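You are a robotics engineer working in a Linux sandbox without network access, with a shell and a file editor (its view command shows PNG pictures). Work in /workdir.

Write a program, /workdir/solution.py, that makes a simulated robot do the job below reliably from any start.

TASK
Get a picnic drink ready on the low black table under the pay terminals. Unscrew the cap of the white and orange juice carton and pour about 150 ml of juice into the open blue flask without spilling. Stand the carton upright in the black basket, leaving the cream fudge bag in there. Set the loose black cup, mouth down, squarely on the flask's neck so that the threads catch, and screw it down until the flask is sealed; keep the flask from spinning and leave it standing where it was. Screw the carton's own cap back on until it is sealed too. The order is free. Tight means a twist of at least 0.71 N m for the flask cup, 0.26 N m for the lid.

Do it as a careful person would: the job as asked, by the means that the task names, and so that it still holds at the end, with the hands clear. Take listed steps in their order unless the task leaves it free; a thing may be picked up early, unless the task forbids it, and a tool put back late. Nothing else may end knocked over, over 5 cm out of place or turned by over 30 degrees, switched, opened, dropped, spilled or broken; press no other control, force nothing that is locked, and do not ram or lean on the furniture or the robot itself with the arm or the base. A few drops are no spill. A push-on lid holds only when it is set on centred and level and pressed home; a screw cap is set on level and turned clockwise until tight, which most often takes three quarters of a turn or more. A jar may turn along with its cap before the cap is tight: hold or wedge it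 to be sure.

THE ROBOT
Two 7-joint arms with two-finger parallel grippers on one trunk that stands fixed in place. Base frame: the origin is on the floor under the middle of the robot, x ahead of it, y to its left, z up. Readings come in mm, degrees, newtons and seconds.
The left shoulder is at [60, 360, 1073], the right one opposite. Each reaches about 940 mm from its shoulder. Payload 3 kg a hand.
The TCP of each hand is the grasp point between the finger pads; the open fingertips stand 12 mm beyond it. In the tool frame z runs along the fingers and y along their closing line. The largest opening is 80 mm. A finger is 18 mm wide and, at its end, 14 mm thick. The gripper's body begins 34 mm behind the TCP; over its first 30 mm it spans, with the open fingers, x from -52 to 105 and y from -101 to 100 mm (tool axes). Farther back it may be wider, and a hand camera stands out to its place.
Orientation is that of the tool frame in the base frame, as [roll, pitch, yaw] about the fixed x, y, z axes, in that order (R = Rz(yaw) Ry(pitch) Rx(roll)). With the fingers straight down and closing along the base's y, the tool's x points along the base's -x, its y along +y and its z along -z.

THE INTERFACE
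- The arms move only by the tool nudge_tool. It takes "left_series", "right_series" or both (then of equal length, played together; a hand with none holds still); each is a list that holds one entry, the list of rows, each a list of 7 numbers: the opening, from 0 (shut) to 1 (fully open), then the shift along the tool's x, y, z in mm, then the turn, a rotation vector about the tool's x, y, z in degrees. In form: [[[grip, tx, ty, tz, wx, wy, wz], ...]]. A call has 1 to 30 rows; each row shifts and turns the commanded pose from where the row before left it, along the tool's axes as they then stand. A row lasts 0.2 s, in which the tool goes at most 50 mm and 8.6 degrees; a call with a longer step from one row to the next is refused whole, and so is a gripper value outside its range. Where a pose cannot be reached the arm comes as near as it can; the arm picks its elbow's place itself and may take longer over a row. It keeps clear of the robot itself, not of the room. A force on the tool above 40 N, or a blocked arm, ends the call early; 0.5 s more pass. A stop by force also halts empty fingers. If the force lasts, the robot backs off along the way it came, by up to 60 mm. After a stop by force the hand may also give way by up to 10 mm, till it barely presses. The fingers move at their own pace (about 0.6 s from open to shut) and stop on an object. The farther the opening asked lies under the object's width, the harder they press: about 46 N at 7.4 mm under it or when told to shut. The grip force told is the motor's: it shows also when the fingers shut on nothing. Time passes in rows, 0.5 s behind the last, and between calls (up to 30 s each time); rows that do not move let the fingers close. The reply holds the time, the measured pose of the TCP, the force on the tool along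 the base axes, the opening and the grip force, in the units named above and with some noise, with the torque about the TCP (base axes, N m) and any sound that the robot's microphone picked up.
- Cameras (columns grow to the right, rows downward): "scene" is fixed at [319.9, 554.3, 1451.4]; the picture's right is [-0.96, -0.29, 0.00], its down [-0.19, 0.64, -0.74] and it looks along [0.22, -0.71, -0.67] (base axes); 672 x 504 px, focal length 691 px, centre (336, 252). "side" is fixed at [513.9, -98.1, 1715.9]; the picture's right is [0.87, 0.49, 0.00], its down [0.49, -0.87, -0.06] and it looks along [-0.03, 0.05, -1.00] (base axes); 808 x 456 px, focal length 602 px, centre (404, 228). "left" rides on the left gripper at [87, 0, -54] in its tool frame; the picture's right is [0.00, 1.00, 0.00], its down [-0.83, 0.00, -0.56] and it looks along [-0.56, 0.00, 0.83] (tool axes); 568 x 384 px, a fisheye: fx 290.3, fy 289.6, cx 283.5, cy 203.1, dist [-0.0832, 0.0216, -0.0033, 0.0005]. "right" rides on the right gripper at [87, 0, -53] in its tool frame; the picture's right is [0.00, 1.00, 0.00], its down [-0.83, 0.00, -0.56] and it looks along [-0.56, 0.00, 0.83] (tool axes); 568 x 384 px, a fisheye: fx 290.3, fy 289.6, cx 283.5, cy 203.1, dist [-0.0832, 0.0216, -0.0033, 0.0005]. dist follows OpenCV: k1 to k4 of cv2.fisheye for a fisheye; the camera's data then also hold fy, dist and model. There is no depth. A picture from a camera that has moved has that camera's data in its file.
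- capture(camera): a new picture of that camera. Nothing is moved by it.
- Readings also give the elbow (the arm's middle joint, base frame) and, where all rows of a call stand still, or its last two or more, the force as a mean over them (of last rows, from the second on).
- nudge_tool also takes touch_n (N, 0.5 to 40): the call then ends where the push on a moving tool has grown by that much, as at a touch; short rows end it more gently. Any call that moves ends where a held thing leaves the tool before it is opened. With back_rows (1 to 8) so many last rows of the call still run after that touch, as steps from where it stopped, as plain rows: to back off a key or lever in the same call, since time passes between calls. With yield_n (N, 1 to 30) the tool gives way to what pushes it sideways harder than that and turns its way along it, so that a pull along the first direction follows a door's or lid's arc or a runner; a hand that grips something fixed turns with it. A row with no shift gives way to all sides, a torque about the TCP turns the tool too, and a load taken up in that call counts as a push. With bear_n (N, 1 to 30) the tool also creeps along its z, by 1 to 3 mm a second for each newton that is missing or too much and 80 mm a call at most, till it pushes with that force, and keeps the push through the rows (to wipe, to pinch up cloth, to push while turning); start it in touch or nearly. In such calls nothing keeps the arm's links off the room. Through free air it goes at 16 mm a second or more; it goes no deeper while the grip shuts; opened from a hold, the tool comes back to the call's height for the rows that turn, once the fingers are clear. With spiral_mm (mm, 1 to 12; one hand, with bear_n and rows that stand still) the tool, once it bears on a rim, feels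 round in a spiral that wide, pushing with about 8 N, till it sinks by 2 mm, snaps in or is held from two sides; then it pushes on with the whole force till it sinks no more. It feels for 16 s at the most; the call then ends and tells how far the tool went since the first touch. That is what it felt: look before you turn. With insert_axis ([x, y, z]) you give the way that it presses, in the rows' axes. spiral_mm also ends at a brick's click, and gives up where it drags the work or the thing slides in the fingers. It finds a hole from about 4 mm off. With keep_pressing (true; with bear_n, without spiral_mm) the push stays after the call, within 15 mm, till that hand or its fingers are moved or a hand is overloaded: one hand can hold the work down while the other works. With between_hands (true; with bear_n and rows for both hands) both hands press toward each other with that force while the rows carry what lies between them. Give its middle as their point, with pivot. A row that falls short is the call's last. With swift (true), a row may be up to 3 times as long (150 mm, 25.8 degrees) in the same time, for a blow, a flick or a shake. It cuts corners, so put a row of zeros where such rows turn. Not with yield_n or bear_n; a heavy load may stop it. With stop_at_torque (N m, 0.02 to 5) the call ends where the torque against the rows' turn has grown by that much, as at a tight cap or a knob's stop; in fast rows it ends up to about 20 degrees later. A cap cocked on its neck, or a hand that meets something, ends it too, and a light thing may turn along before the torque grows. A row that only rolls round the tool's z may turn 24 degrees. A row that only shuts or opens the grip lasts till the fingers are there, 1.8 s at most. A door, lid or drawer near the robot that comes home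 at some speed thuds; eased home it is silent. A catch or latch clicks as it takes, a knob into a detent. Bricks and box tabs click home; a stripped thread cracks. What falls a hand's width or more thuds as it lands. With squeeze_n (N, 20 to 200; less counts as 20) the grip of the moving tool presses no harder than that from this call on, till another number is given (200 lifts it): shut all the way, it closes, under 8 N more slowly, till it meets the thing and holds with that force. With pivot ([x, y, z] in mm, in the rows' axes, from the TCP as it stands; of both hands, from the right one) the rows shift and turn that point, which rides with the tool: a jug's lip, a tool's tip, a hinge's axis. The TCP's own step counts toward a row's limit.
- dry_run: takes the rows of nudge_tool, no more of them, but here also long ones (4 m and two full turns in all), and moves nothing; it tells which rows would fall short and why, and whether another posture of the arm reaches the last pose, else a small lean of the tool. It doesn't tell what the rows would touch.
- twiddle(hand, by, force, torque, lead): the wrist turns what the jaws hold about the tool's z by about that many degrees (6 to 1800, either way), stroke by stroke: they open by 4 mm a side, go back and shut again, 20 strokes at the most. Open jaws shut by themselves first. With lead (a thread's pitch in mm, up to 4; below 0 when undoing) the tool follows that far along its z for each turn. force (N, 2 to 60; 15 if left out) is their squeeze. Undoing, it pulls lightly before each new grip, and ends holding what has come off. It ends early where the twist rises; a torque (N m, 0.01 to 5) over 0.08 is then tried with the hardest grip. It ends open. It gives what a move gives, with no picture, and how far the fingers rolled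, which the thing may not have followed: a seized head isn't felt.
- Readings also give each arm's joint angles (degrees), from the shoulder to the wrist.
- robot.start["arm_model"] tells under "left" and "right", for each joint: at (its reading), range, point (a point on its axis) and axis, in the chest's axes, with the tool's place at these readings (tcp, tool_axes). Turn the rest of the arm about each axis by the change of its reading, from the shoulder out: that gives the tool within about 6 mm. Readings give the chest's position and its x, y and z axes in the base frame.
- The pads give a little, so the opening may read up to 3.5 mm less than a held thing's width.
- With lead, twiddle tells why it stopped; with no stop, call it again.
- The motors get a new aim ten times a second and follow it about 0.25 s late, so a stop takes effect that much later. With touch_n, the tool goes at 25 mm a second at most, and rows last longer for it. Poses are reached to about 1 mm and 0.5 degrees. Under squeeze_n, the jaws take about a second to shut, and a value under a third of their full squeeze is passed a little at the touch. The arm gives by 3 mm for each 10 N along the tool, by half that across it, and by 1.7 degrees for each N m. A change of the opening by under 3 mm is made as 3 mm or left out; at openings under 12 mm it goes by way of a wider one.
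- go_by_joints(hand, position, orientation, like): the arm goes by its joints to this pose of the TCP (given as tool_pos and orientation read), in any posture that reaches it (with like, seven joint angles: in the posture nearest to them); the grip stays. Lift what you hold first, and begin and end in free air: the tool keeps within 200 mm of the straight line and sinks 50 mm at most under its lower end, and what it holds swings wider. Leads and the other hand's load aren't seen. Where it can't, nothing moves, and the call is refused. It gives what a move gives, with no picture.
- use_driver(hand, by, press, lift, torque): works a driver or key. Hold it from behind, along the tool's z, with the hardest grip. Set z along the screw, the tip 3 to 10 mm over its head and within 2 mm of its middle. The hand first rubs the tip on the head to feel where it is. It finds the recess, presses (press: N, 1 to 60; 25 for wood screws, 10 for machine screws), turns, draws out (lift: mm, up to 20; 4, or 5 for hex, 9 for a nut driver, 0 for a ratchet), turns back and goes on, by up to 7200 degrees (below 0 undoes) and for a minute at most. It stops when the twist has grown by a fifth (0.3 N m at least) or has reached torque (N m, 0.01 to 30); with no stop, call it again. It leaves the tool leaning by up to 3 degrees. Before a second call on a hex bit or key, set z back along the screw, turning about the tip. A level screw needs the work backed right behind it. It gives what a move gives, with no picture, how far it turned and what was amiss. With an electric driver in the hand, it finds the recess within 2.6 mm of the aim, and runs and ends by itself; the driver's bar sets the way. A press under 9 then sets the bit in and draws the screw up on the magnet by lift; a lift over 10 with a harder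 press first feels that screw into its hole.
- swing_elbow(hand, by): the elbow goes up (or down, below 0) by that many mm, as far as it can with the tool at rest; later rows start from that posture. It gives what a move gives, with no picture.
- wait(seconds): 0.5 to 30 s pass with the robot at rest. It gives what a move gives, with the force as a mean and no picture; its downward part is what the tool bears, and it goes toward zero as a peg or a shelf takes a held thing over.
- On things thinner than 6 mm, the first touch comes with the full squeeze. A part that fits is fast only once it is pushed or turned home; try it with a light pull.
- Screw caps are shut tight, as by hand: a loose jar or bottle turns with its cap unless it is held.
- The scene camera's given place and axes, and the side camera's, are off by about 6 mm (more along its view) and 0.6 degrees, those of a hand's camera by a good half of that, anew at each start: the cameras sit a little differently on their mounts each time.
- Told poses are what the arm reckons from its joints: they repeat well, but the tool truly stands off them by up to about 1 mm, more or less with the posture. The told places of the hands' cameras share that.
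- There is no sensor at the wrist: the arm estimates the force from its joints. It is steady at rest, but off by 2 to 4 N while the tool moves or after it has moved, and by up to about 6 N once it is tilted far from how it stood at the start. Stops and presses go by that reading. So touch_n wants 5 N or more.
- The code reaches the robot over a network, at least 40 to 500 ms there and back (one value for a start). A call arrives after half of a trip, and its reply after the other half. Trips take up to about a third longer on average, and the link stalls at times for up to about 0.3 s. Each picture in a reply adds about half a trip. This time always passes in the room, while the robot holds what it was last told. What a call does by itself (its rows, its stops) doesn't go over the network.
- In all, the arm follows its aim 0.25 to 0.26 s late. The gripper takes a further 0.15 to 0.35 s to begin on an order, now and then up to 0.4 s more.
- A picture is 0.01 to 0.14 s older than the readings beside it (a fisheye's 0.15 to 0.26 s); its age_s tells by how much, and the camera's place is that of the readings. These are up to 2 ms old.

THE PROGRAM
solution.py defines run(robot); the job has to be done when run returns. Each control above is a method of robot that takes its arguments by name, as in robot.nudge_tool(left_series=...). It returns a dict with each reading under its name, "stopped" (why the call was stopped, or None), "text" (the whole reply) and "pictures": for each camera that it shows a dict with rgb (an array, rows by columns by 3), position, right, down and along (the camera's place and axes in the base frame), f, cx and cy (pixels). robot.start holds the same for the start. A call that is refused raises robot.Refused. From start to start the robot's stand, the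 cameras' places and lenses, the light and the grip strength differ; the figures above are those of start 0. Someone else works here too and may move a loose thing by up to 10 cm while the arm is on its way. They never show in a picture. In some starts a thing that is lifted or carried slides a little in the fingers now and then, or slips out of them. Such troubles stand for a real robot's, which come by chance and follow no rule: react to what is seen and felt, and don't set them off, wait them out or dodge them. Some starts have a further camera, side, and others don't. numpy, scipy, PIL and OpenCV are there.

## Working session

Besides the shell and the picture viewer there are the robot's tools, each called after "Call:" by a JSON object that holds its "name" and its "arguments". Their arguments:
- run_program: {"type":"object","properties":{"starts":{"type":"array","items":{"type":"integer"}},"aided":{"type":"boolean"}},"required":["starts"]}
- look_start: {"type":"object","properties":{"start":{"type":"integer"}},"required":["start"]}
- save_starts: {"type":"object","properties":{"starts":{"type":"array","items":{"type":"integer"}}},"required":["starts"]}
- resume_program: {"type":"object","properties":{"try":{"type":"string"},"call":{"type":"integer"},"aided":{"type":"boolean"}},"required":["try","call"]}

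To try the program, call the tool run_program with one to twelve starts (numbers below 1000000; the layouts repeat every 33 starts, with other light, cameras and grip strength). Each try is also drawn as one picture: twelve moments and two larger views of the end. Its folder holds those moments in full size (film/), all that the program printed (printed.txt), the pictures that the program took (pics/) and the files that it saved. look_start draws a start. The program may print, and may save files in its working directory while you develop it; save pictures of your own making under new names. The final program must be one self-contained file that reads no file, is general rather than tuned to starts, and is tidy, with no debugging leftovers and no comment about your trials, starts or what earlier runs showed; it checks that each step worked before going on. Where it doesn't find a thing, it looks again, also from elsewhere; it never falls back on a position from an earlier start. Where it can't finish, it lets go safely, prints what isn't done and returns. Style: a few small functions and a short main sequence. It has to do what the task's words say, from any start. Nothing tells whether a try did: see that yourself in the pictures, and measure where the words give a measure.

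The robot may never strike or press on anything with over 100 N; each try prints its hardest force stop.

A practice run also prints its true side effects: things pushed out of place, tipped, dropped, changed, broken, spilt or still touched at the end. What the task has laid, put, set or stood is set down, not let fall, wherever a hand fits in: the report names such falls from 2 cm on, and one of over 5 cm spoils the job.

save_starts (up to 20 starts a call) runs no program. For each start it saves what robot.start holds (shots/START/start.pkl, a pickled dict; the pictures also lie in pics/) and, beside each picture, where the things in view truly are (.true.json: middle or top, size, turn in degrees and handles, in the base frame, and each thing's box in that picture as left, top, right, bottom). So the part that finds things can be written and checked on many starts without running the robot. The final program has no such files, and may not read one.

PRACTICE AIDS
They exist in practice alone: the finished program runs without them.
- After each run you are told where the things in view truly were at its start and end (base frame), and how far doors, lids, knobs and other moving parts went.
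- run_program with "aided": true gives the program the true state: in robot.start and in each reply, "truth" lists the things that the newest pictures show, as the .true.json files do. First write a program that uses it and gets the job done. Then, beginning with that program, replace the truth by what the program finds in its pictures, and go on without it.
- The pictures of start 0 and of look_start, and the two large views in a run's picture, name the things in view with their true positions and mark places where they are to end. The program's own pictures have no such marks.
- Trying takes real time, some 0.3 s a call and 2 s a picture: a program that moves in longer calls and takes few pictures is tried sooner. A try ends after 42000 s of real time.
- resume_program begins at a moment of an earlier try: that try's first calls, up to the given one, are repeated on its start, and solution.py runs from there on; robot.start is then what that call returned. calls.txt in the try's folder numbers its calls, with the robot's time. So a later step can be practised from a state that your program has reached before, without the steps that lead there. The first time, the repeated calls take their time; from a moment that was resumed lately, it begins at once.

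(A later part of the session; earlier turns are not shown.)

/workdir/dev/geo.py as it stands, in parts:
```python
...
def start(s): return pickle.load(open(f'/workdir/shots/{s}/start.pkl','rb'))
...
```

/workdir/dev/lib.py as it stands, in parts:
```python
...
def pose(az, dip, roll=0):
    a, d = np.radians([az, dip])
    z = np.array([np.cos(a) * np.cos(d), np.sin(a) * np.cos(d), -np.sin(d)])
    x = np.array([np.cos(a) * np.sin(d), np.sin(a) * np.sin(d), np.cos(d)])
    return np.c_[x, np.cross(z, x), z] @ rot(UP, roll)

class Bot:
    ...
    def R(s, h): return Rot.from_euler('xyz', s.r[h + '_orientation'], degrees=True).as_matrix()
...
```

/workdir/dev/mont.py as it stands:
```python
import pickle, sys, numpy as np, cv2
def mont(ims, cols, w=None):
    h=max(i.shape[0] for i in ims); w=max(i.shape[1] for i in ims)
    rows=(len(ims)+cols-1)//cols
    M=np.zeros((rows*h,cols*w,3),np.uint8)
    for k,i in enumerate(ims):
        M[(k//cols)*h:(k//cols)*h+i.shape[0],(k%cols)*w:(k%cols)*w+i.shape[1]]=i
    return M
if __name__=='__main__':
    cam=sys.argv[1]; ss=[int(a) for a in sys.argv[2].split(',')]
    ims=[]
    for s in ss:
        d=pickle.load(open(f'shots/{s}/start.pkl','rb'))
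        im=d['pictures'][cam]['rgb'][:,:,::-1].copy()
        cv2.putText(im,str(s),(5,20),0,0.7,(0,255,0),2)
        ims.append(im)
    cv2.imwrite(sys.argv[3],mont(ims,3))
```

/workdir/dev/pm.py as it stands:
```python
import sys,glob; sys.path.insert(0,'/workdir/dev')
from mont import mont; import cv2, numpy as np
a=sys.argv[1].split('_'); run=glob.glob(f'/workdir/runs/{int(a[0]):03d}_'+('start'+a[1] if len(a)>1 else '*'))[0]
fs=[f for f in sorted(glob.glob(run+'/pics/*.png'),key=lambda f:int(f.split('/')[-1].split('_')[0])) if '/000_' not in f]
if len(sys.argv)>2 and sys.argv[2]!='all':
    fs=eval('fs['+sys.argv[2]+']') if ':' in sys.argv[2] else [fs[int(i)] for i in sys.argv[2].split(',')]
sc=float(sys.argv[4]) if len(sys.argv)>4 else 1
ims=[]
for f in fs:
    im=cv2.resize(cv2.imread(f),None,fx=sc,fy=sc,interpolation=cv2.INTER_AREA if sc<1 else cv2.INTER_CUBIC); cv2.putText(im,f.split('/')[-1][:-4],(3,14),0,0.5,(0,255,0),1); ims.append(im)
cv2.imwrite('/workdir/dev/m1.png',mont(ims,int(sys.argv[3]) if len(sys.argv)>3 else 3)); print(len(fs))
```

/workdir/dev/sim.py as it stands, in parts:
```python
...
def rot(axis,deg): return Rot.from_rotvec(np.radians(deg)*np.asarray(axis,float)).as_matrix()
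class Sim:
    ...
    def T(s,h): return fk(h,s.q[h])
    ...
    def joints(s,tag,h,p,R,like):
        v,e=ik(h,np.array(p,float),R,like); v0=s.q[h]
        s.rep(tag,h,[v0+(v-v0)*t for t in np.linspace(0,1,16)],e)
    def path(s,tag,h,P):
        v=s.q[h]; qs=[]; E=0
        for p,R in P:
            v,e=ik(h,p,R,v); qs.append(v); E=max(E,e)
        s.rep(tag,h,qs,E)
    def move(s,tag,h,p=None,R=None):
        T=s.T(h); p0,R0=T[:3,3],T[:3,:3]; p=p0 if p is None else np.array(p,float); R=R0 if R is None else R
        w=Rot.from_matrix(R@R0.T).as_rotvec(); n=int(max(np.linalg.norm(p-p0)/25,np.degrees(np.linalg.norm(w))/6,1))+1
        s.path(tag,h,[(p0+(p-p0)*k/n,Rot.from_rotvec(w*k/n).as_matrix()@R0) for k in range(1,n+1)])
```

View /workdir/dev/m1.png

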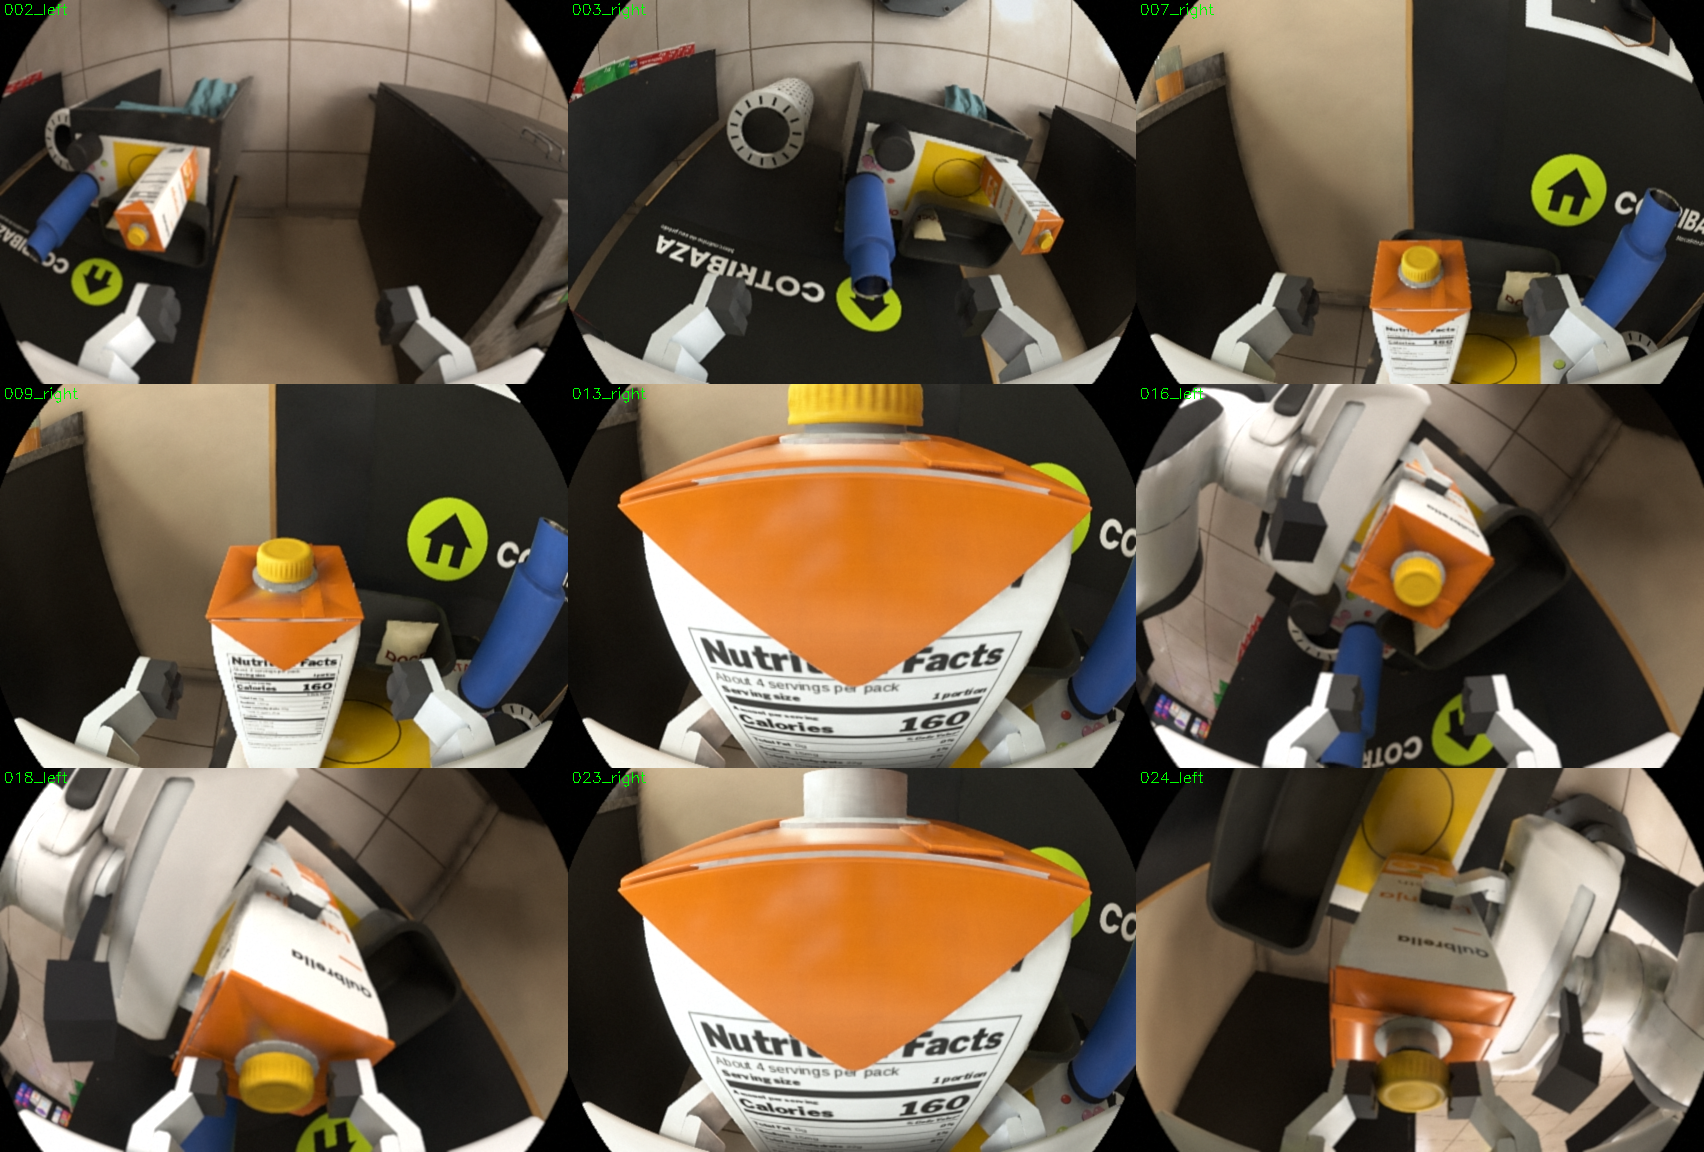

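View /workdir/runs/010_start3/film.png

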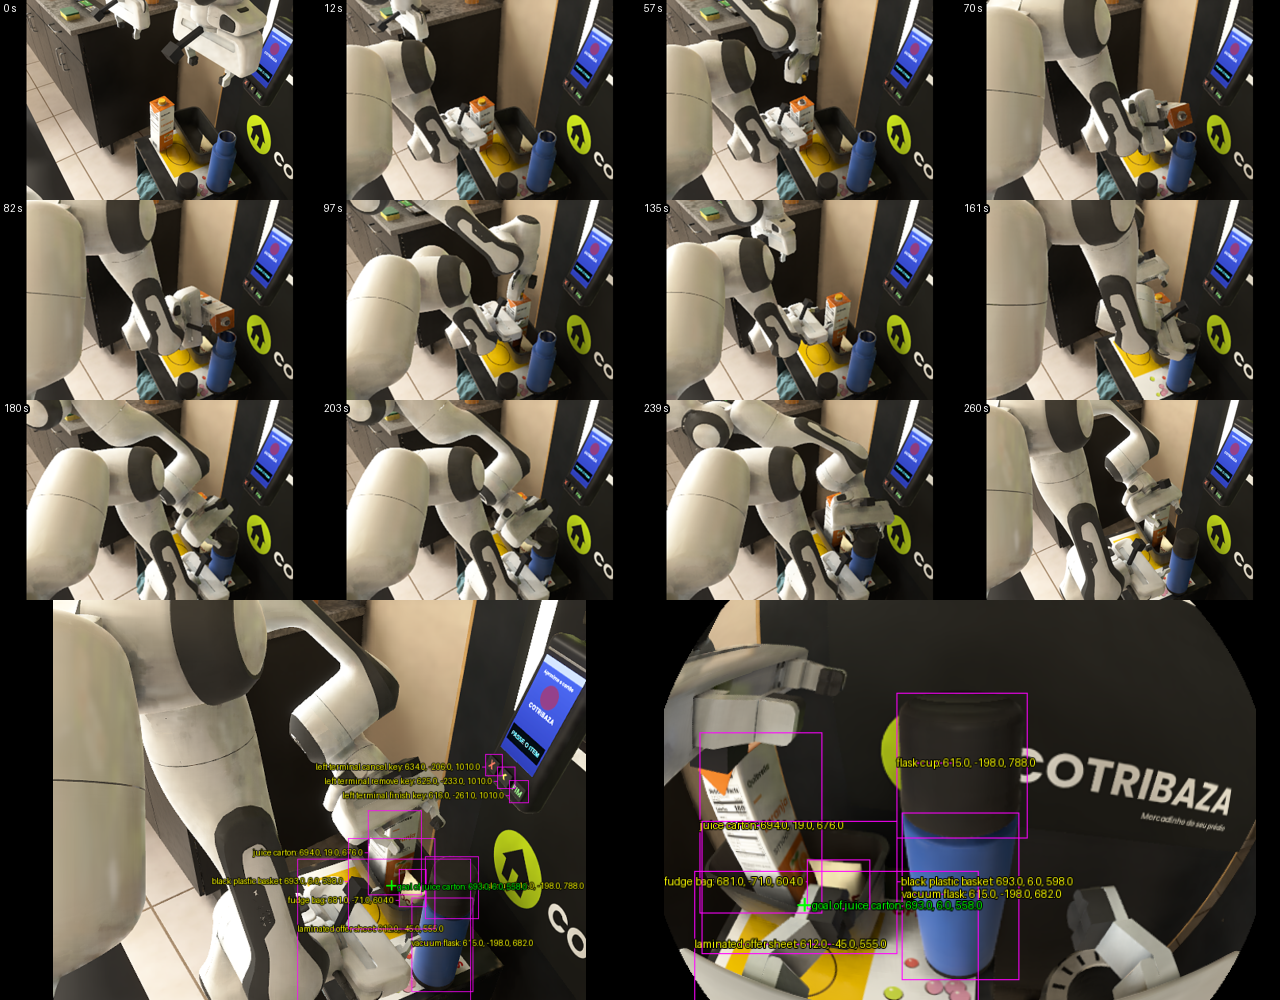

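```bash
cd /workdir && cut -c1-200 runs/008_start0/printed.txt | tail -40; echo ------; cut -c1-170 runs/009_start0/printed.txt | tail -50; python3 dev/pm.py 10_3 9:18 3 1
```

```text
165.9 t81 ml -549 fl [ 1.3  3.9 -5.3] fr [-1.9 -0.1 -4.3] w 65.5
166.8 t82 ml -549 fl [ 1.2  3.8 -5.3] fr [-1.8  0.4 -5. ] w 65.5
167.8 t83 ml -549 fl [ 1.2  3.9 -5.3] fr [-1.1  0.7 -4.8] w 65.5
168.8 t84 ml -549 fl [ 1.3  3.9 -5.3] fr [-1.2  1.3 -5. ] w 65.5
169.8 t85 ml -539 fl [ 1.2  3.9 -5.4] fr [-1.4  1.5 -4.5] w 65.5
170.7 t86 ml -549 fl [ 1.2  3.9 -5.3] fr [-1.9  1.5 -4.5] w 65.5
171.7 t87 ml -529 fl [ 1.4  4.  -5.5] fr [-2.2  1.1 -3.9] w 65.5
172.7 t88 ml -490 fl [ 1.8  4.  -5.9] fr [-1.6  1.2 -4.7] w 65.5
173.8 t89 ml -510 fl [ 1.7  4.  -5.7] fr [-1.7  1.  -5.9] w 65.5
174.8 t90 ml -520 fl [ 1.9  4.2 -5.6] fr [-1.7  0.7 -5.5] w 65.5
175.8 t91 ml -520 fl [ 1.9  4.1 -5.6] fr [-1.5  1.3 -4.3] w 65.5
176.8 t92 ml -520 fl [ 1.9  4.1 -5.6] fr [-1.4  1.2 -4.5] w 65.5
177.7 t93 ml -578 fl [ 1.5  4.1 -5. ] fr [-1.7  0.2 -3.6] w 65.5
178.7 t94 ml -549 fl [ 1.5  4.  -5.3] fr [-1.6 -0.1 -3.7] w 65.5
179.7 t95 ml -549 fl [ 1.5  4.1 -5.3] fr [-1.1  0.5 -3.6] w 65.5
180.6 t96 ml -529 fl [ 1.5  4.  -5.5] fr [-0.9 -0.3 -3.1] w 65.5
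181.6 t97 ml -500 fl [ 1.6  4.  -5.8] fr [-1.   0.2 -3.2] w 65.5
182.6 t98 ml -490 fl [ 1.6  3.9 -5.9] fr [-1.3  0.  -3.8] w 65.5
183.6 t99 ml -461 fl [ 1.7  4.1 -6.2] fr [-1.3 -0.6 -2.9] w 65.5
184.5 t100 ml -451 fl [ 1.9  4.  -6.3] fr [-1.1 -0.1 -2.8] w 65.5
185.5 t101 ml -441 fl [ 1.7  3.9 -6.4] fr [-1.   1.  -2.4] w 65.5
186.4 t102 ml -382 fl [ 1.2  4.6 -7. ] fr [-1.   1.  -1.7] w 65.5
187.4 t103 ml -343 fl [ 1.2  4.5 -7.4] fr [-0.9  1.2 -1.8] w 65.5
188.4 t104 ml -324 fl [ 1.3  3.8 -7.6] fr [-1.4  1.9 -1.6] w 65.5
189.3 t105 ml -324 fl [ 1.2  3.8 -7.6] fr [-1.2  1.7 -1.5] w 65.5
190.3 t106 ml -294 fl [ 1.3  4.1 -7.9] fr [-2.5  2.  -1.5] w 65.5
191.3 t107 ml -275 fl [ 1.2  3.9 -8.1] fr [-2.3  1.9 -1.8] w 65.4
192.2 t108 ml -275 fl [ 1.2  3.8 -8.1] fr [-2.9  1.3 -0.9] w 65.4
193.2 t109 ml -294 fl [ 1.4  3.6 -7.9] fr [-2.9  1.  -1.6] w 65.4
194.2 t110 ml -255 fl [ 1.6  3.6 -8.3] fr [-1.8  0.1 -0.9] w 65.4
195.2 t111 ml -245 fl [ 1.5  3.6 -8.4] fr [-1.4  0.4 -0.8] w 65.4
196.1 t112 ml -176 fl [ 1.4  3.2 -9.1] fr [-1.9 -0.2 -0.5] w 65.4
197.2 t113 ml -176 fl [ 1.5  3.5 -9.1] fr [-2.   0.1  0.5] w 65.4
198.1 t114 ml -186 fl [ 1.3  3.4 -9. ] fr [-1.6  0.5  0.3] w 65.4
   203.3 ml 0
   205.0 ml -10
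   206.8 ml -10
212.3  right p[ 574.5 -348.2  766.2] o[79.8, -89.4, 85.3] q[  52.   52.  -29.  139. -136.   79.   21.] f[-1.5  1.  -2. ] m[ 0.3  -0.1  -0.29] w65.4 gf24.9 stop=None
212.3  left p[ 619.9 -192.4  785.4] o[-47.8, -90.0, 127.8] q[ 27.  72.   9.  67. 100.  72.  38.] f[ 2.6  4.5 -8.2] m[-0.08  0.13  0.09] w54.9 gf36.7 stop=None
   T  juice carton [578.0, -349.0, 735.0] -> [578.0, -348.0, 735.0] 165.0 0
------
   157.8 ml -91 [ 1.35  4.43 -4.61] [ 0.   -0.01 -0.21]
   159.5 ml -91 [ 1.36  4.44 -4.61] [ 0.   0.  -0.2]
160.5 t85 ml -92 fl [ 1.4  4.5 -4.6] [ 0.   -0.01 -0.2 ] [ 619.1 -192.1  786.1] fr [-1.6  1.2 -3.9] w 65.5
   162.6 ml -92 [ 1.4   4.45 -4.6 ] [ 0.    0.   -0.21]
   164.5 ml -90 [ 1.42  4.43 -4.62] [-0.01 -0.01 -0.2 ]
165.5 t86 ml -92 fl [ 1.4  4.3 -4.6] [ 0.   -0.01 -0.2 ] [ 619.1 -192.1  786.1] fr [-2.1  0.7 -3.7] w 65.5
   167.6 ml -89 [ 1.41  4.4  -4.63] [ 0.01  0.   -0.21]
   169.4 ml -88 [ 1.4   4.41 -4.64] [ 0.01 -0.01 -0.2 ]
170.4 t87 ml -92 fl [ 1.4  4.4 -4.6] [ 0.01 -0.01 -0.21] [ 619.1 -192.1  786.2] fr [-1.8  0.6 -3.8] w 65.5
   173.0 ml -86 [ 1.37  4.42 -4.66] [ 0.   -0.01 -0.2 ]
   174.8 ml -86 [ 1.4   4.4  -4.66] [ 0.   -0.01 -0.21]
175.8 t88 ml -82 fl [ 1.4  4.4 -4.7] [-0.01 -0.01 -0.21] [ 619.1 -192.1  786.1] fr [-1.8  1.1 -3.4] w 65.5
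   178.0 ml -85 [ 1.37  4.37 -4.67] [ 0.   -0.01 -0.21]
   179.7 ml -84 [ 1.35  4.38 -4.68] [ 0.   -0.01 -0.21]
180.7 t89 ml -92 fl [ 1.4  4.3 -4.6] [ 0.01 -0.02 -0.22] [ 619.1 -192.1  786.1] fr [-1.1  0.4 -3.5] w 65.5
   182.9 ml -87 [ 1.39  4.34 -4.65] [ 0.01 -0.02 -0.23]
   184.7 ml -86 [ 1.39  4.33 -4.66] [ 0.   -0.01 -0.21]
185.8 t90 ml -82 fl [ 1.4  4.2 -4.7] [ 0.   -0.01 -0.22] [ 619.1 -192.1  786.1] fr [-0.8  1.6 -2.7] w 65.5
   188.3 ml -85 [ 1.39  4.27 -4.67] [ 0.01 -0.02 -0.21]
   190.1 ml -86 [ 1.38  4.25 -4.66] [ 0.01 -0.01 -0.22]
191.1 t91 ml -82 fl [ 1.4  4.3 -4.7] [ 0.   -0.01 -0.22] [ 619.1 -192.1  786.1] fr [ 0.3  1.8 -2.9] w 65.5
   193.3 ml -78 [ 1.36  4.25 -4.74] [ 0.01 -0.01 -0.22]
   195.0 ml -75 [ 1.32  4.27 -4.77] [ 0.   -0.01 -0.21]
196.0 t92 ml -82 fl [ 1.3  4.3 -4.7] [ 0.01 -0.01 -0.21] [ 619.1 -192.1  786.1] fr [-0.2  1.5 -2.2] w 65.5
   198.2 ml -67 [ 1.31  4.3  -4.85] [ 0.01 -0.01 -0.22]
   199.9 ml -64 [ 1.28  4.31 -4.88] [ 0.01 -0.01 -0.21]
200.9 t93 ml -62 fl [ 1.3  4.4 -4.9] [ 0.01  0.   -0.21] [ 619.1 -192.1  786.1] fr [ 0.6  1.4 -2.4] w 65.5
   203.4 ml -52 [ 1.32  4.33 -5.  ] [ 0.02  0.   -0.21]
   205.2 ml -46 [ 1.32  4.31 -5.06] [ 0.01 -0.01 -0.21]
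206.2 t94 ml -33 fl [ 1.4  4.2 -5.2] [-0.01 -0.01 -0.21] [ 619.1 -192.1  786. ] fr [ 0.4  1.1 -1.2] w 65.5
   208.4 ml -31 [ 1.32  4.36 -5.22] [ 0.   -0.01 -0.21]
   210.1 ml -22 [ 1.32  4.34 -5.31] [ 0.02 -0.01 -0.2 ]
211.1 t95 ml -3 fl [ 1.4  4.3 -5.5] [ 0.03 -0.02 -0.21] [ 619.1 -192.1  786. ] fr [-0.2  1.7 -0.9] w 65.5
   213.3 ml -4 [ 1.33  4.29 -5.49] [ 0.02 -0.01 -0.21]
   215.0 ml 4 [ 1.36  4.26 -5.57] [ 0.01 -0.02 -0.21]
216.0 t96 ml -111 fl [ 2.1  4.2 -4.4] [ 0.06  0.05 -0.19] [ 619.  -192.1  786. ] fr [-0.7  1.7 -1.3] w 65.5
   218.7 ml -94 [ 2.07  4.21 -4.57] [ 0.06  0.06 -0.18]
   220.5 ml -87 [ 2.02  4.22 -4.65] [ 0.03  0.06 -0.18]
221.4 t97 ml -52 fl [ 2.4  3.8 -5. ] [ 0.03  0.04 -0.26] [ 619.1 -192.1  785.9] fr [-0.9  2.1 -1.5] w 65.5
   223.6 ml -37 [ 2.45  3.74 -5.16] [ 0.02  0.03 -0.26]
   225.4 ml -27 [ 2.44  3.73 -5.26] [ 0.05  0.03 -0.26]
226.4 t98 ml -13 fl [ 2.4  3.7 -5.4] [ 0.03  0.04 -0.26] [ 619.1 -192.1  785.8] fr [-1.1  1.7 -1.6] w 65.5
   228.6 ml -3 [ 2.46  3.74 -5.5 ] [ 0.04  0.04 -0.27]
   230.3 ml 8 [ 2.47  3.77 -5.61] [ 0.01  0.03 -0.28]
231.3 t99 ml 16 fl [ 2.5  3.8 -5.7] [ 0.02  0.04 -0.27] [ 619.1 -192.1  785.8] fr [-1.5  1.6 -0.6] w 65.5
   234.0 ml 27 [ 2.45  3.8  -5.81] [ 0.02  0.03 -0.26]
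   235.8 ml 34 [ 2.45  3.83 -5.88] [ 0.02  0.04 -0.27]
   241.0 ml 167
   242.7 ml 167
   244.5 ml 167
9
```

View /workdir/dev/m1.png

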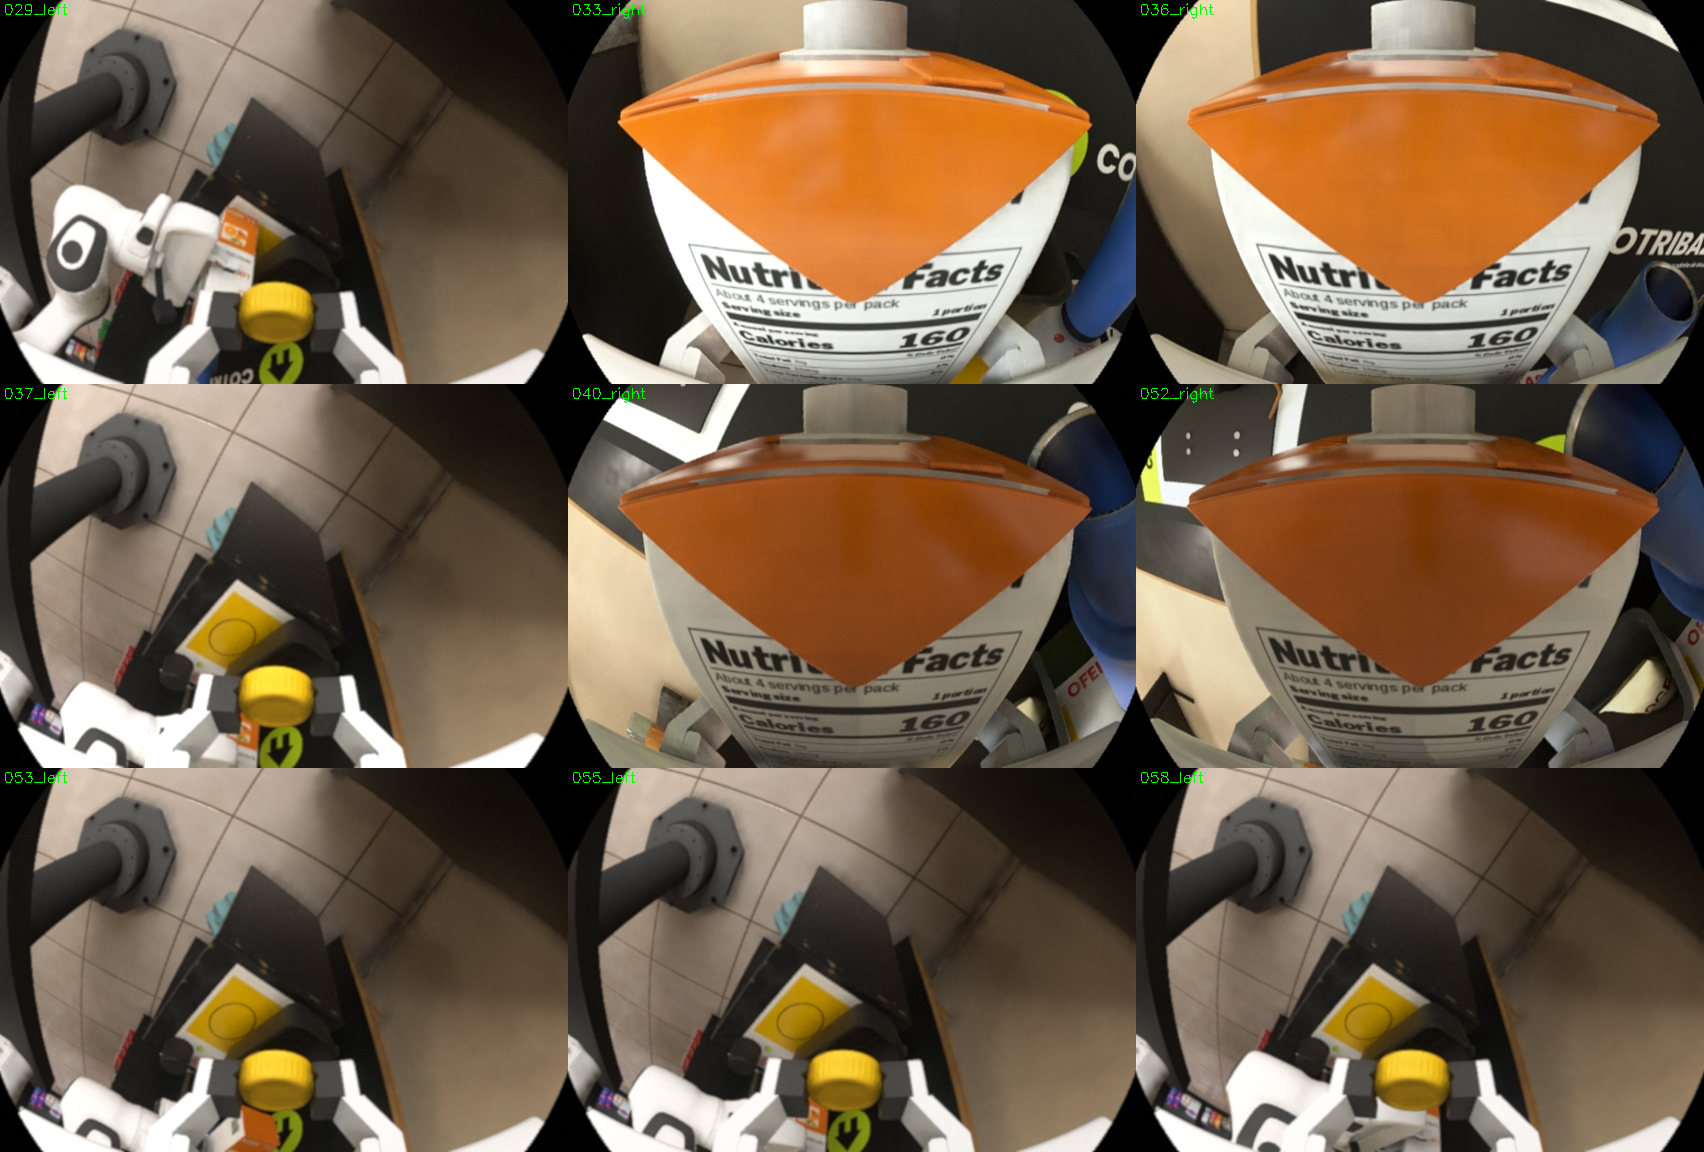

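```bash
cd /workdir && python3 dev/pm.py 10_3 19,20,23,24,25,26,27,28,29,30,31,32 3 1
```

```text
12
```

View /workdir/dev/m1.png

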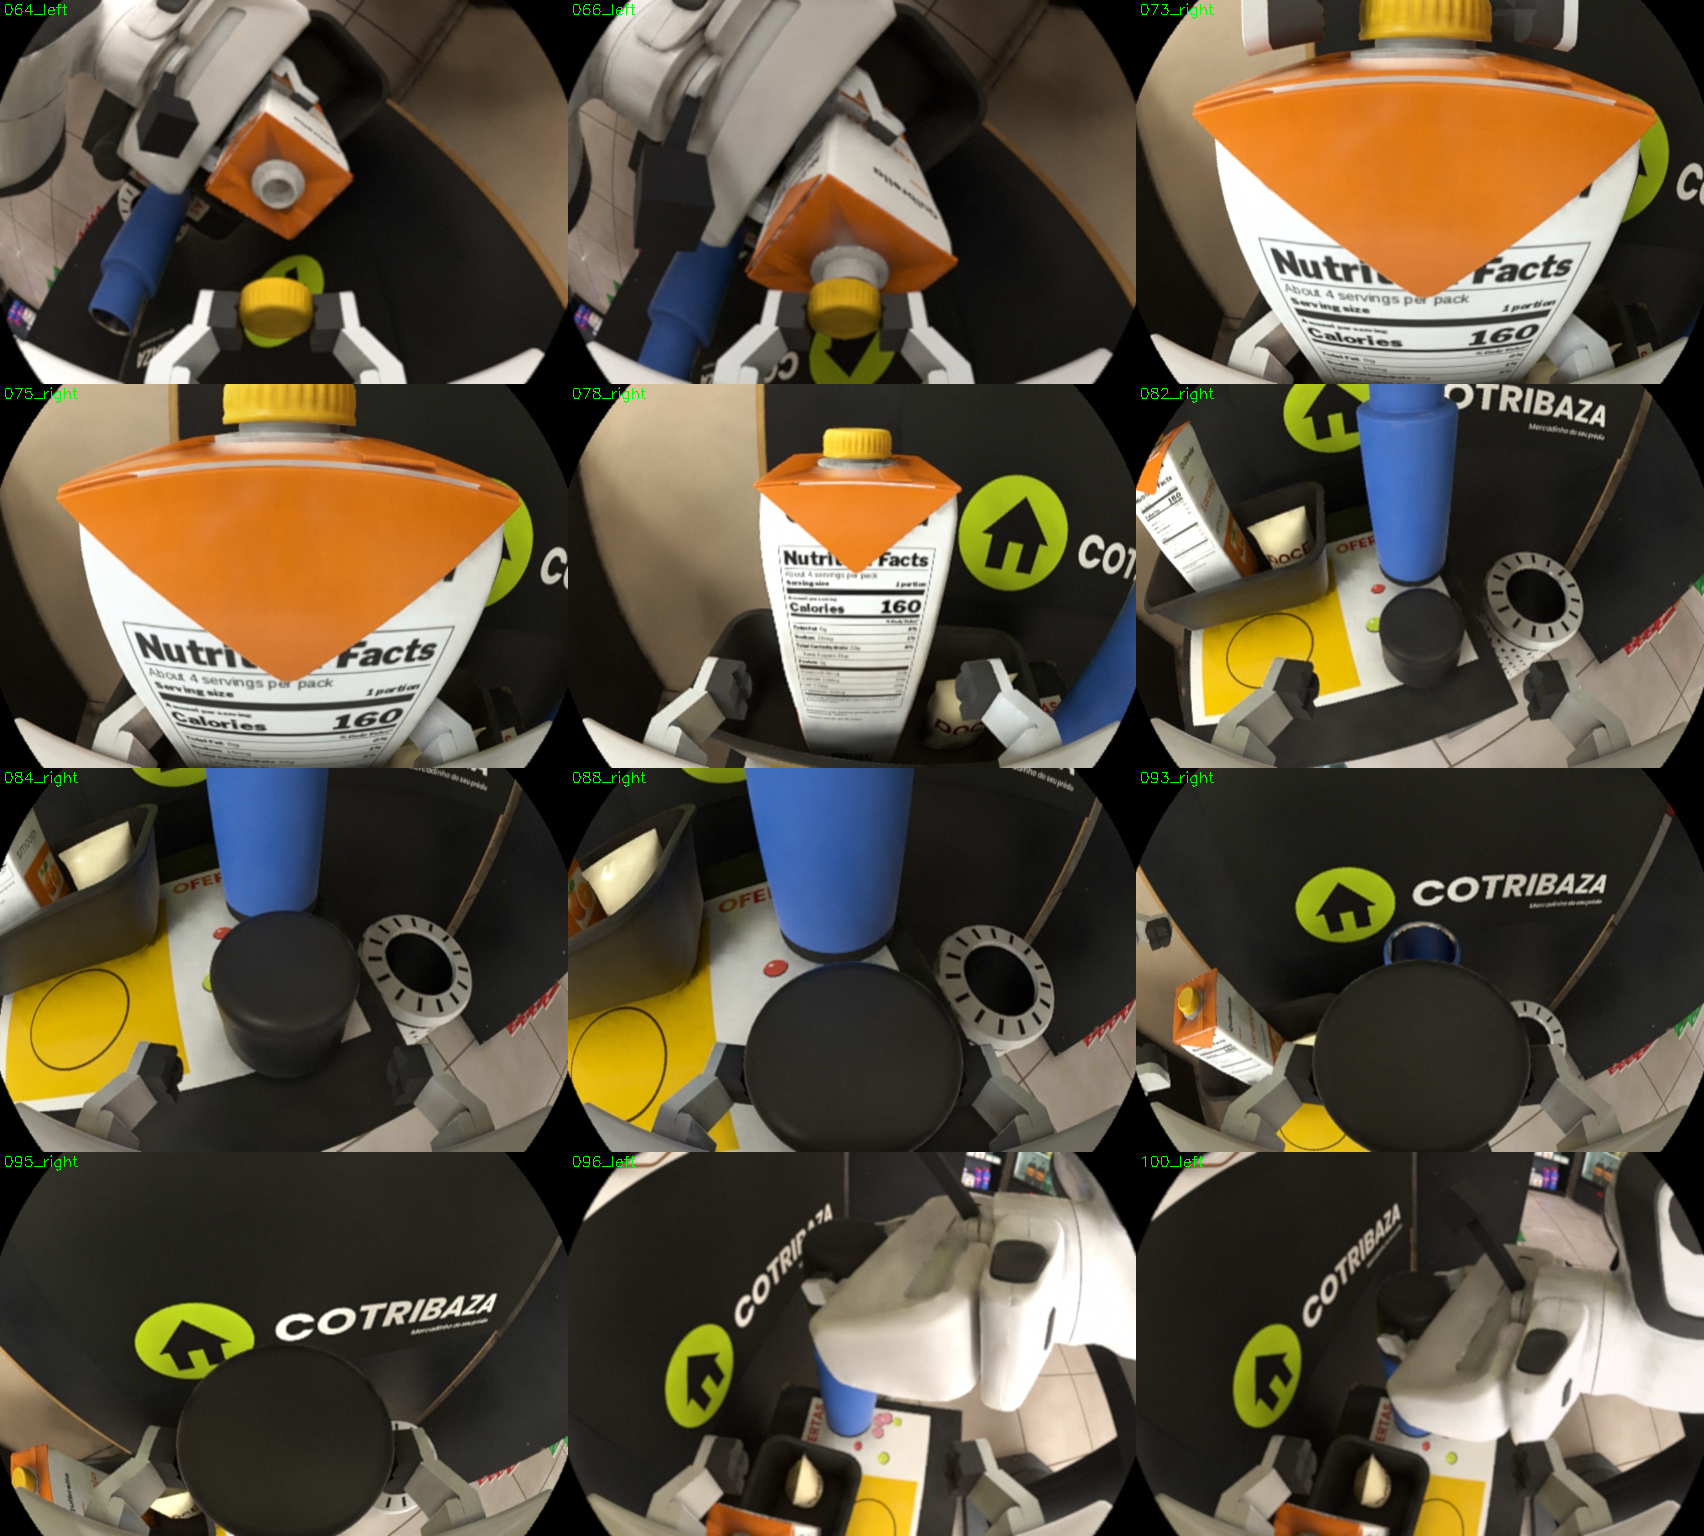

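```bash
mkdir -p /workdir/dev && cd /workdir && cat > dev/poursim.py <<'EOF'
import numpy as np
def veq(t):
    # volume kept at tilt t (deg), carton 66x66x215, lip 22 above lower wall, 14 beyond top
    u=np.linspace(0,215,200); s,c=np.sin(np.radians(t)),np.cos(np.radians(t))
    d=np.clip(22+(u+14)*c/s,0,66); return d.mean()*215*66/1000
class W:
    def __init__(s,V,trip,k,rng): s.V=s.V0=V; s.trip=trip; s.k=k; s.rng=rng; s.t=0; s.plan=[(0,60)]; s.bias=0; s.q=0; s.flow=0; s.qmax=0
    def tilt(s): return np.interp(s.t-0.25,*zip(*s.plan))
    def run(s,T):
        v=[]
        for i in range(max(1,int(round(T/0.02)))):
            E=max(0,s.V-veq(s.tilt())); q=s.k*5.5*(E/62)**1.9; s.q+=(q-s.q)*0.1; s.V-=s.q*0.02; s.t+=0.02; v.append(s.V); s.flow+=0.02*(s.q>0.5); s.qmax=max(s.qmax,s.q)
        return np.mean(v)
    def net(s): s.run(s.trip/2*(1+s.rng.exponential(0.25))+(s.rng.random()<0.03)*0.3)
    def nudge(s,tilts):
        s.net(); s.plan.append((s.t,s.plan[-1][1])); s.plan+=[(s.t+0.2*(i+1),a) for i,a in enumerate(tilts)]
        s.run(0.2*len(tilts)+0.5); s.bias=s.rng.normal(0,50); t=s.t; s.net(); return t
    def wait(s,T):
        s.net(); v=s.run(T); t=s.t; s.net(); return t,-v+s.bias+s.rng.normal(0,1.0)
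def control(w,STEP=3,LOW=10):
    tilt,poured,rate,since=60,0,0,0; n=0
    while tilt<125:
        tilt+=np.clip((150-poured)/40,0.7,STEP); n+=1
        t=w.nudge([tilt])-0.25; poured+=rate*(t-since); log=[w.wait(.5)]; base=None
        while True:
            log.append(w.wait(.5)); (t1,v1)=log[-1]
            old=[e for e in log if e[0]<t1-0.9]
            if not old: continue
            t0,v0=old[-1]; rate=max(0,(v1-v0)/(t1-t0)); since=t1-0.25; cycle=t1-log[-2][0]
            if base is None:
                if rate<1.5 and poured<10: poured=rate=0; break
                base=poured+1.1*rate*(log[0][0]-0.25-t)-log[0][1]
            poured=base+v1; left=150-poured
            delay=left/max(rate,.1)-(cycle+0.25)
            if delay<cycle or left<5:
                k=int(np.clip(round(delay/0.2),0,8)); w.nudge([tilt]*k+list(tilt-4*np.arange(1,12))); return n,tilt
            if rate<LOW and left>rate*(3*cycle+1.5)*1.2: break
    return n,tilt
rng=np.random.default_rng(0)
for STEP,LOW in((3,10),(4,12),(3,14)):
  print(STEP,LOW)
  for trip in(0.04,0.25,0.5):
    out=[]
    for i in range(25):
        w=W(rng.uniform(250,750),trip,rng.uniform(0.7,1.5),rng); n,t=control(w,STEP,LOW); out.append((w.V0-w.V,w.flow,w.qmax,n,t))
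    o=np.array(out); print(trip,'poured %.0f sd %.1f [%.0f %.0f]'%(o[:,0].mean(),o[:,0].std(),o[:,0].min(),o[:,0].max()),'flow s %.1f max %.1f'%(o[:,1].mean(),o[:,1].max()),'qmax %.0f %.0f'%(o[:,2].mean(),o[:,2].max()),'tilt',o[:,4].max().round())
EOF
time python3 dev/poursim.py
```

```text
3 10
0.04 poured 147 sd 5.5 [132 156] flow s 13.7 max 17.7 qmax 26 33 tilt 101.0
0.25 poured 151 sd 9.1 [129 173] flow s 16.9 max 23.4 qmax 25 36 tilt 99.0
0.5 poured 146 sd 11.5 [129 164] flow s 16.1 max 27.9 qmax 24 32 tilt 103.0
4 12
0.04 poured 145 sd 5.3 [133 153] flow s 12.1 max 14.6 qmax 30 37 tilt 100.0
0.25 poured 147 sd 7.4 [127 159] flow s 14.5 max 20.2 qmax 27 34 tilt 101.0
0.5 poured 144 sd 14.6 [106 166] flow s 13.4 max 21.2 qmax 27 35 tilt 100.0
3 14
0.04 poured 144 sd 6.4 [133 160] flow s 12.0 max 14.4 qmax 28 36 tilt 100.0
0.25 poured 143 sd 7.3 [131 157] flow s 14.1 max 20.8 qmax 26 34 tilt 100.0
0.5 poured 139 sd 12.8 [109 160] flow s 13.7 max 18.8 qmax 26 33 tilt 99.0
real	0m12.445s
user	0m12.464s
sys	0m0.049s
```

```bash
cd /workdir && cat > dev/s9.py <<'EOF'
from sim import *
for off in (0,100):
    s=Sim(off); C=np.array([570,80+off,0.]); B=np.array([696,20+off,0.]); F=np.array([619,-195+off,0.])
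    s.move('retreat','left',[420,280,1000]); s.move('retreat','right',[400,-220,1000])
    s.joints('j','right',[470,-80,900],pose(0,0),[72,20,-19,150,-124,78,-6])
    s.move('look','right',C+[-85,0,850]); s.move('look','right',C+[-60,0,745]); s.move('in','right',C+[-8,0,700])
    s.move('over','left',C+[0,0,870],pose(120,90)); s.move('lid','left',C+[0,0,792]); s.move('up','left',C+[0,0,896])
    s.move('park','left',C+[20,240,930],rot([1,0,0],-25)@pose(165,90))
    s.move('lift','right',C+[-8,0,825]); s.move('pour','right',F+[-40,160,840],pose(-10,0)); s.move('bask','right',B+[-8,0,810],pose(-7,0)); s.move('bask','right',B+[-8,0,703])
    s.move('over','left',B+[0,0,880],pose(120,90)); s.move('lid','left',B+[0,0,800])
EOF
cd dev && python3 s9.py; cd ..; python3 - <<'EOF'
import sys; sys.path.insert(0,'/workdir/dev')
from geo import *
from scipy.spatial.transform import Rotation as Rot
np.set_printoptions(precision=3,suppress=True,linewidth=200)
for s in range(0,12):
    d=start(s); o=[]
    for h in('left','right'):
        p=d['pictures'][h]; R=Rot.from_euler('xyz',d[h+'_orientation'],degrees=True).as_matrix()
        o.append((R.T@(np.array(p['position'])-d[h+'_tool_pos'])).round(1)); o.append(R.T@p['along']); o.append(p['f'])
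    print(s,*o,d['pictures']['scene']['position'],'side' in d['pictures'], p['rgb'].shape)
print({k:v for k,v in p.items() if k!='rgb'})
EOF
```

```text
retreat       l [ 14. -27.  -1. 157.  -0.  49.  13.] m17 (251, 'cab') arms176
retreat       r [ 16. -27.   6. 157.   4.  49.  20.] m17 (135, 'termL') arms278
j             r [  72.   20.  -19.  150. -124.   78.   -6.] m17 (111, 'robot') arms208
look          r [  73.   39.  -12.  121. -112.   75.  -15.] m28 (65, 'robot') arms127
look          r [  71.   57.  -11.  109. -113.   76.  -10.] m42 (8, 'robot') arms141
in            r [  66.   67.  -12.   97. -115.   73.  -10.] m32 (25, 'robot') arms141
over          l [ 24.  22.   5. 121.  -3.  37. -29.] m19 (179, 'termL') arms56
lid           l [ 25.  32.   4. 119.  -4.  29. -28.] m53 (179, 'termL') arms1
up            l [ 24.  20.   5. 120.  -3.  40. -29.] m53 (178, 'termL') arms9
park          l [ -0.  10.  -1. 129.  35.  48. -42.] m45 (153, 'cab') arms84
lift          r [  68.   48.  -15.  111. -117.   70.  -15.] m36 (60, 'robot') arms149
pour          r [  66.   41.  -18.  122. -115.   71.  -11.] m48 (94, 'robot') arms159
bask          r [  57.   57.  -18.   96. -118.   62.  -17.] m42 (126, 'robot') arms186
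bask          r [  55.   73.  -16.   83. -116.   65.  -15.] m26 (69, 'table') arms200
over          l [ 26.  43.   2.  84.  -2.  54. -31.] m47 (75, 'wall') arms64
lid           l [ 27.  51.   2.  83.  -2.  47. -31.] m48 (75, 'wall') arms7
retreat       l [ 14. -27.  -1. 157.  -0.  49.  13.] m17 (213, 'termL') arms176
retreat       r [ 16. -27.   6. 157.   4.  49.  20.] m17 (133, 'termL') arms278
j             r [  72.   20.  -19.  150. -124.   78.   -6.] m17 (108, 'termL') arms208
look          r [  74.   48.   -9.  103. -107.   74.  -25.] m28 (65, 'robot') arms49
look          r [  71.   65.   -8.   90. -108.   74.  -22.] m34 (8, 'robot') arms67
in            r [  67.   75.   -9.   76. -109.   71.  -23.] m24 (25, 'robot') arms126
over          l [ 20.  17.  -1. 129.   0.  34. -41.] m19 (179, 'termL') arms56
lid           l [ 20.  28.  -1. 128.   1.  24. -41.] m45 (179, 'termL') arms1
up            l [ 20.  14.  -1. 129.   0.  37. -41.] m45 (178, 'termL') arms9
park          l [ -3.  12. -10. 125.  34.  54. -51.] m43 (153, 'cab') arms84
lift          r [  69.   56.  -11.   92. -110.   68.  -26.] m28 (60, 'robot') arms149
pour          r [  67.   48.  -14.  107. -107.   71.  -21.] m45 (94, 'robot') arms159
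bask          r [  58.   65.  -14.   78. -109.   62.  -29.] m34 (126, 'robot') arms186
bask          r [  55.   83.  -12.   61. -108.   64.  -29.] m16 (69, 'table') arms200
over          l [ 23.  36.  -3.  96.   2.  48. -41.] m50 (75, 'wall') arms64
lid           l [ 23.  44.  -3.  95.   3.  41. -41.] m55 (75, 'wall') arms7
0 [ 86.8  -1.9 -53.9] [-0.562  0.001  0.827] 290.3 [ 86.7   0.8 -52.9] [-0.563 -0.     0.827] 290.3 [ 319.9  554.3 1451.4] True (384, 568, 3)
1 [ 86.6  -1.7 -54. ] [-0.562 -0.001  0.827] 290.3 [ 86.2   0.7 -52.8] [-0.562 -0.001  0.827] 290.3 [ 174.3  633.9 1396.6] True (384, 568, 3)
2 [ 86.8  -1.8 -53.5] [-0.563  0.     0.827] 290.3 [ 86.1   1.  -52.9] [-0.562  0.     0.827] 290.3 [ 252.5  915.8 1623.1] True (384, 568, 3)
3 [ 86.7  -1.7 -53.8] [-0.563  0.     0.827] 290.3 [ 86.2   1.  -53. ] [-0.562  0.     0.827] 290.3 [ 114.2 -556.7 1419.9] True (384, 568, 3)
4 [ 86.8  -1.9 -53.9] [-0.563  0.001  0.827] 290.3 [ 86.4   0.8 -52.9] [-0.564  0.001  0.826] 290.3 [ 117.1  637.8 1366.6] True (384, 568, 3)
5 [ 86.9  -1.9 -53.8] [-0.563  0.     0.827] 290.3 [ 86.5   0.8 -52.8] [-0.562 -0.001  0.827] 290.3 [ 302.6 -615.  1458.7] True (384, 568, 3)
6 [ 86.9  -1.7 -53.6] [-0.564 -0.001  0.826] 290.3 [ 86.1   0.8 -52.6] [-0.564 -0.     0.826] 290.3 [  75.1 -673.1 1287. ] True (384, 568, 3)
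7 [ 86.8  -1.9 -53.9] [-0.563 -0.001  0.826] 290.3 [ 86.3   0.7 -53. ] [-0.563 -0.001  0.827] 290.3 [ 227.2  575.2 1487.1] True (384, 568, 3)
8 [ 86.8  -2.  -53.9] [-0.562 -0.001  0.827] 290.3 [ 86.3   0.9 -53.1] [-0.562 -0.002  0.827] 290.3 [ -41.2  913.2 1463.8] True (384, 568, 3)
9 [ 86.6  -1.6 -53.9] [-0.562 -0.002  0.827] 290.3 [ 86.2   1.2 -52.8] [-0.562 -0.001  0.827] 290.3 [ 266.  -638.6 1510.1] True (384, 568, 3)
10 [ 86.8  -1.9 -53.9] [-0.562 -0.     0.827] 290.3 [ 86.2   0.8 -52.6] [-0.562 -0.001  0.827] 290.3 [ 138.6  687.2 1316.6] True (384, 568, 3)
11 [ 86.8  -1.6 -53.8] [-0.563  0.001  0.826] 290.3 [ 86.2   0.7 -53. ] [-0.563  0.002  0.827] 290.3 [ 200.5 -564.5 1385.3] True (384, 568, 3)
{'position': array([ 458.5, -224.7, 1186.4]), 'right': array([-0.001,  1.   ,  0.002]), 'down': array([ 0.827, -0.   ,  0.563]), 'along': array([ 0.563,  0.002, -0.827]), 'f': 290.3, 'cx': 283.5, 'cy': 203.1, 'fy': 289.6, 'dist': array([-0.083,  0.022, -0.003,  0.001]), 'model': 'fisheye', 'age_s': 0.231}
```

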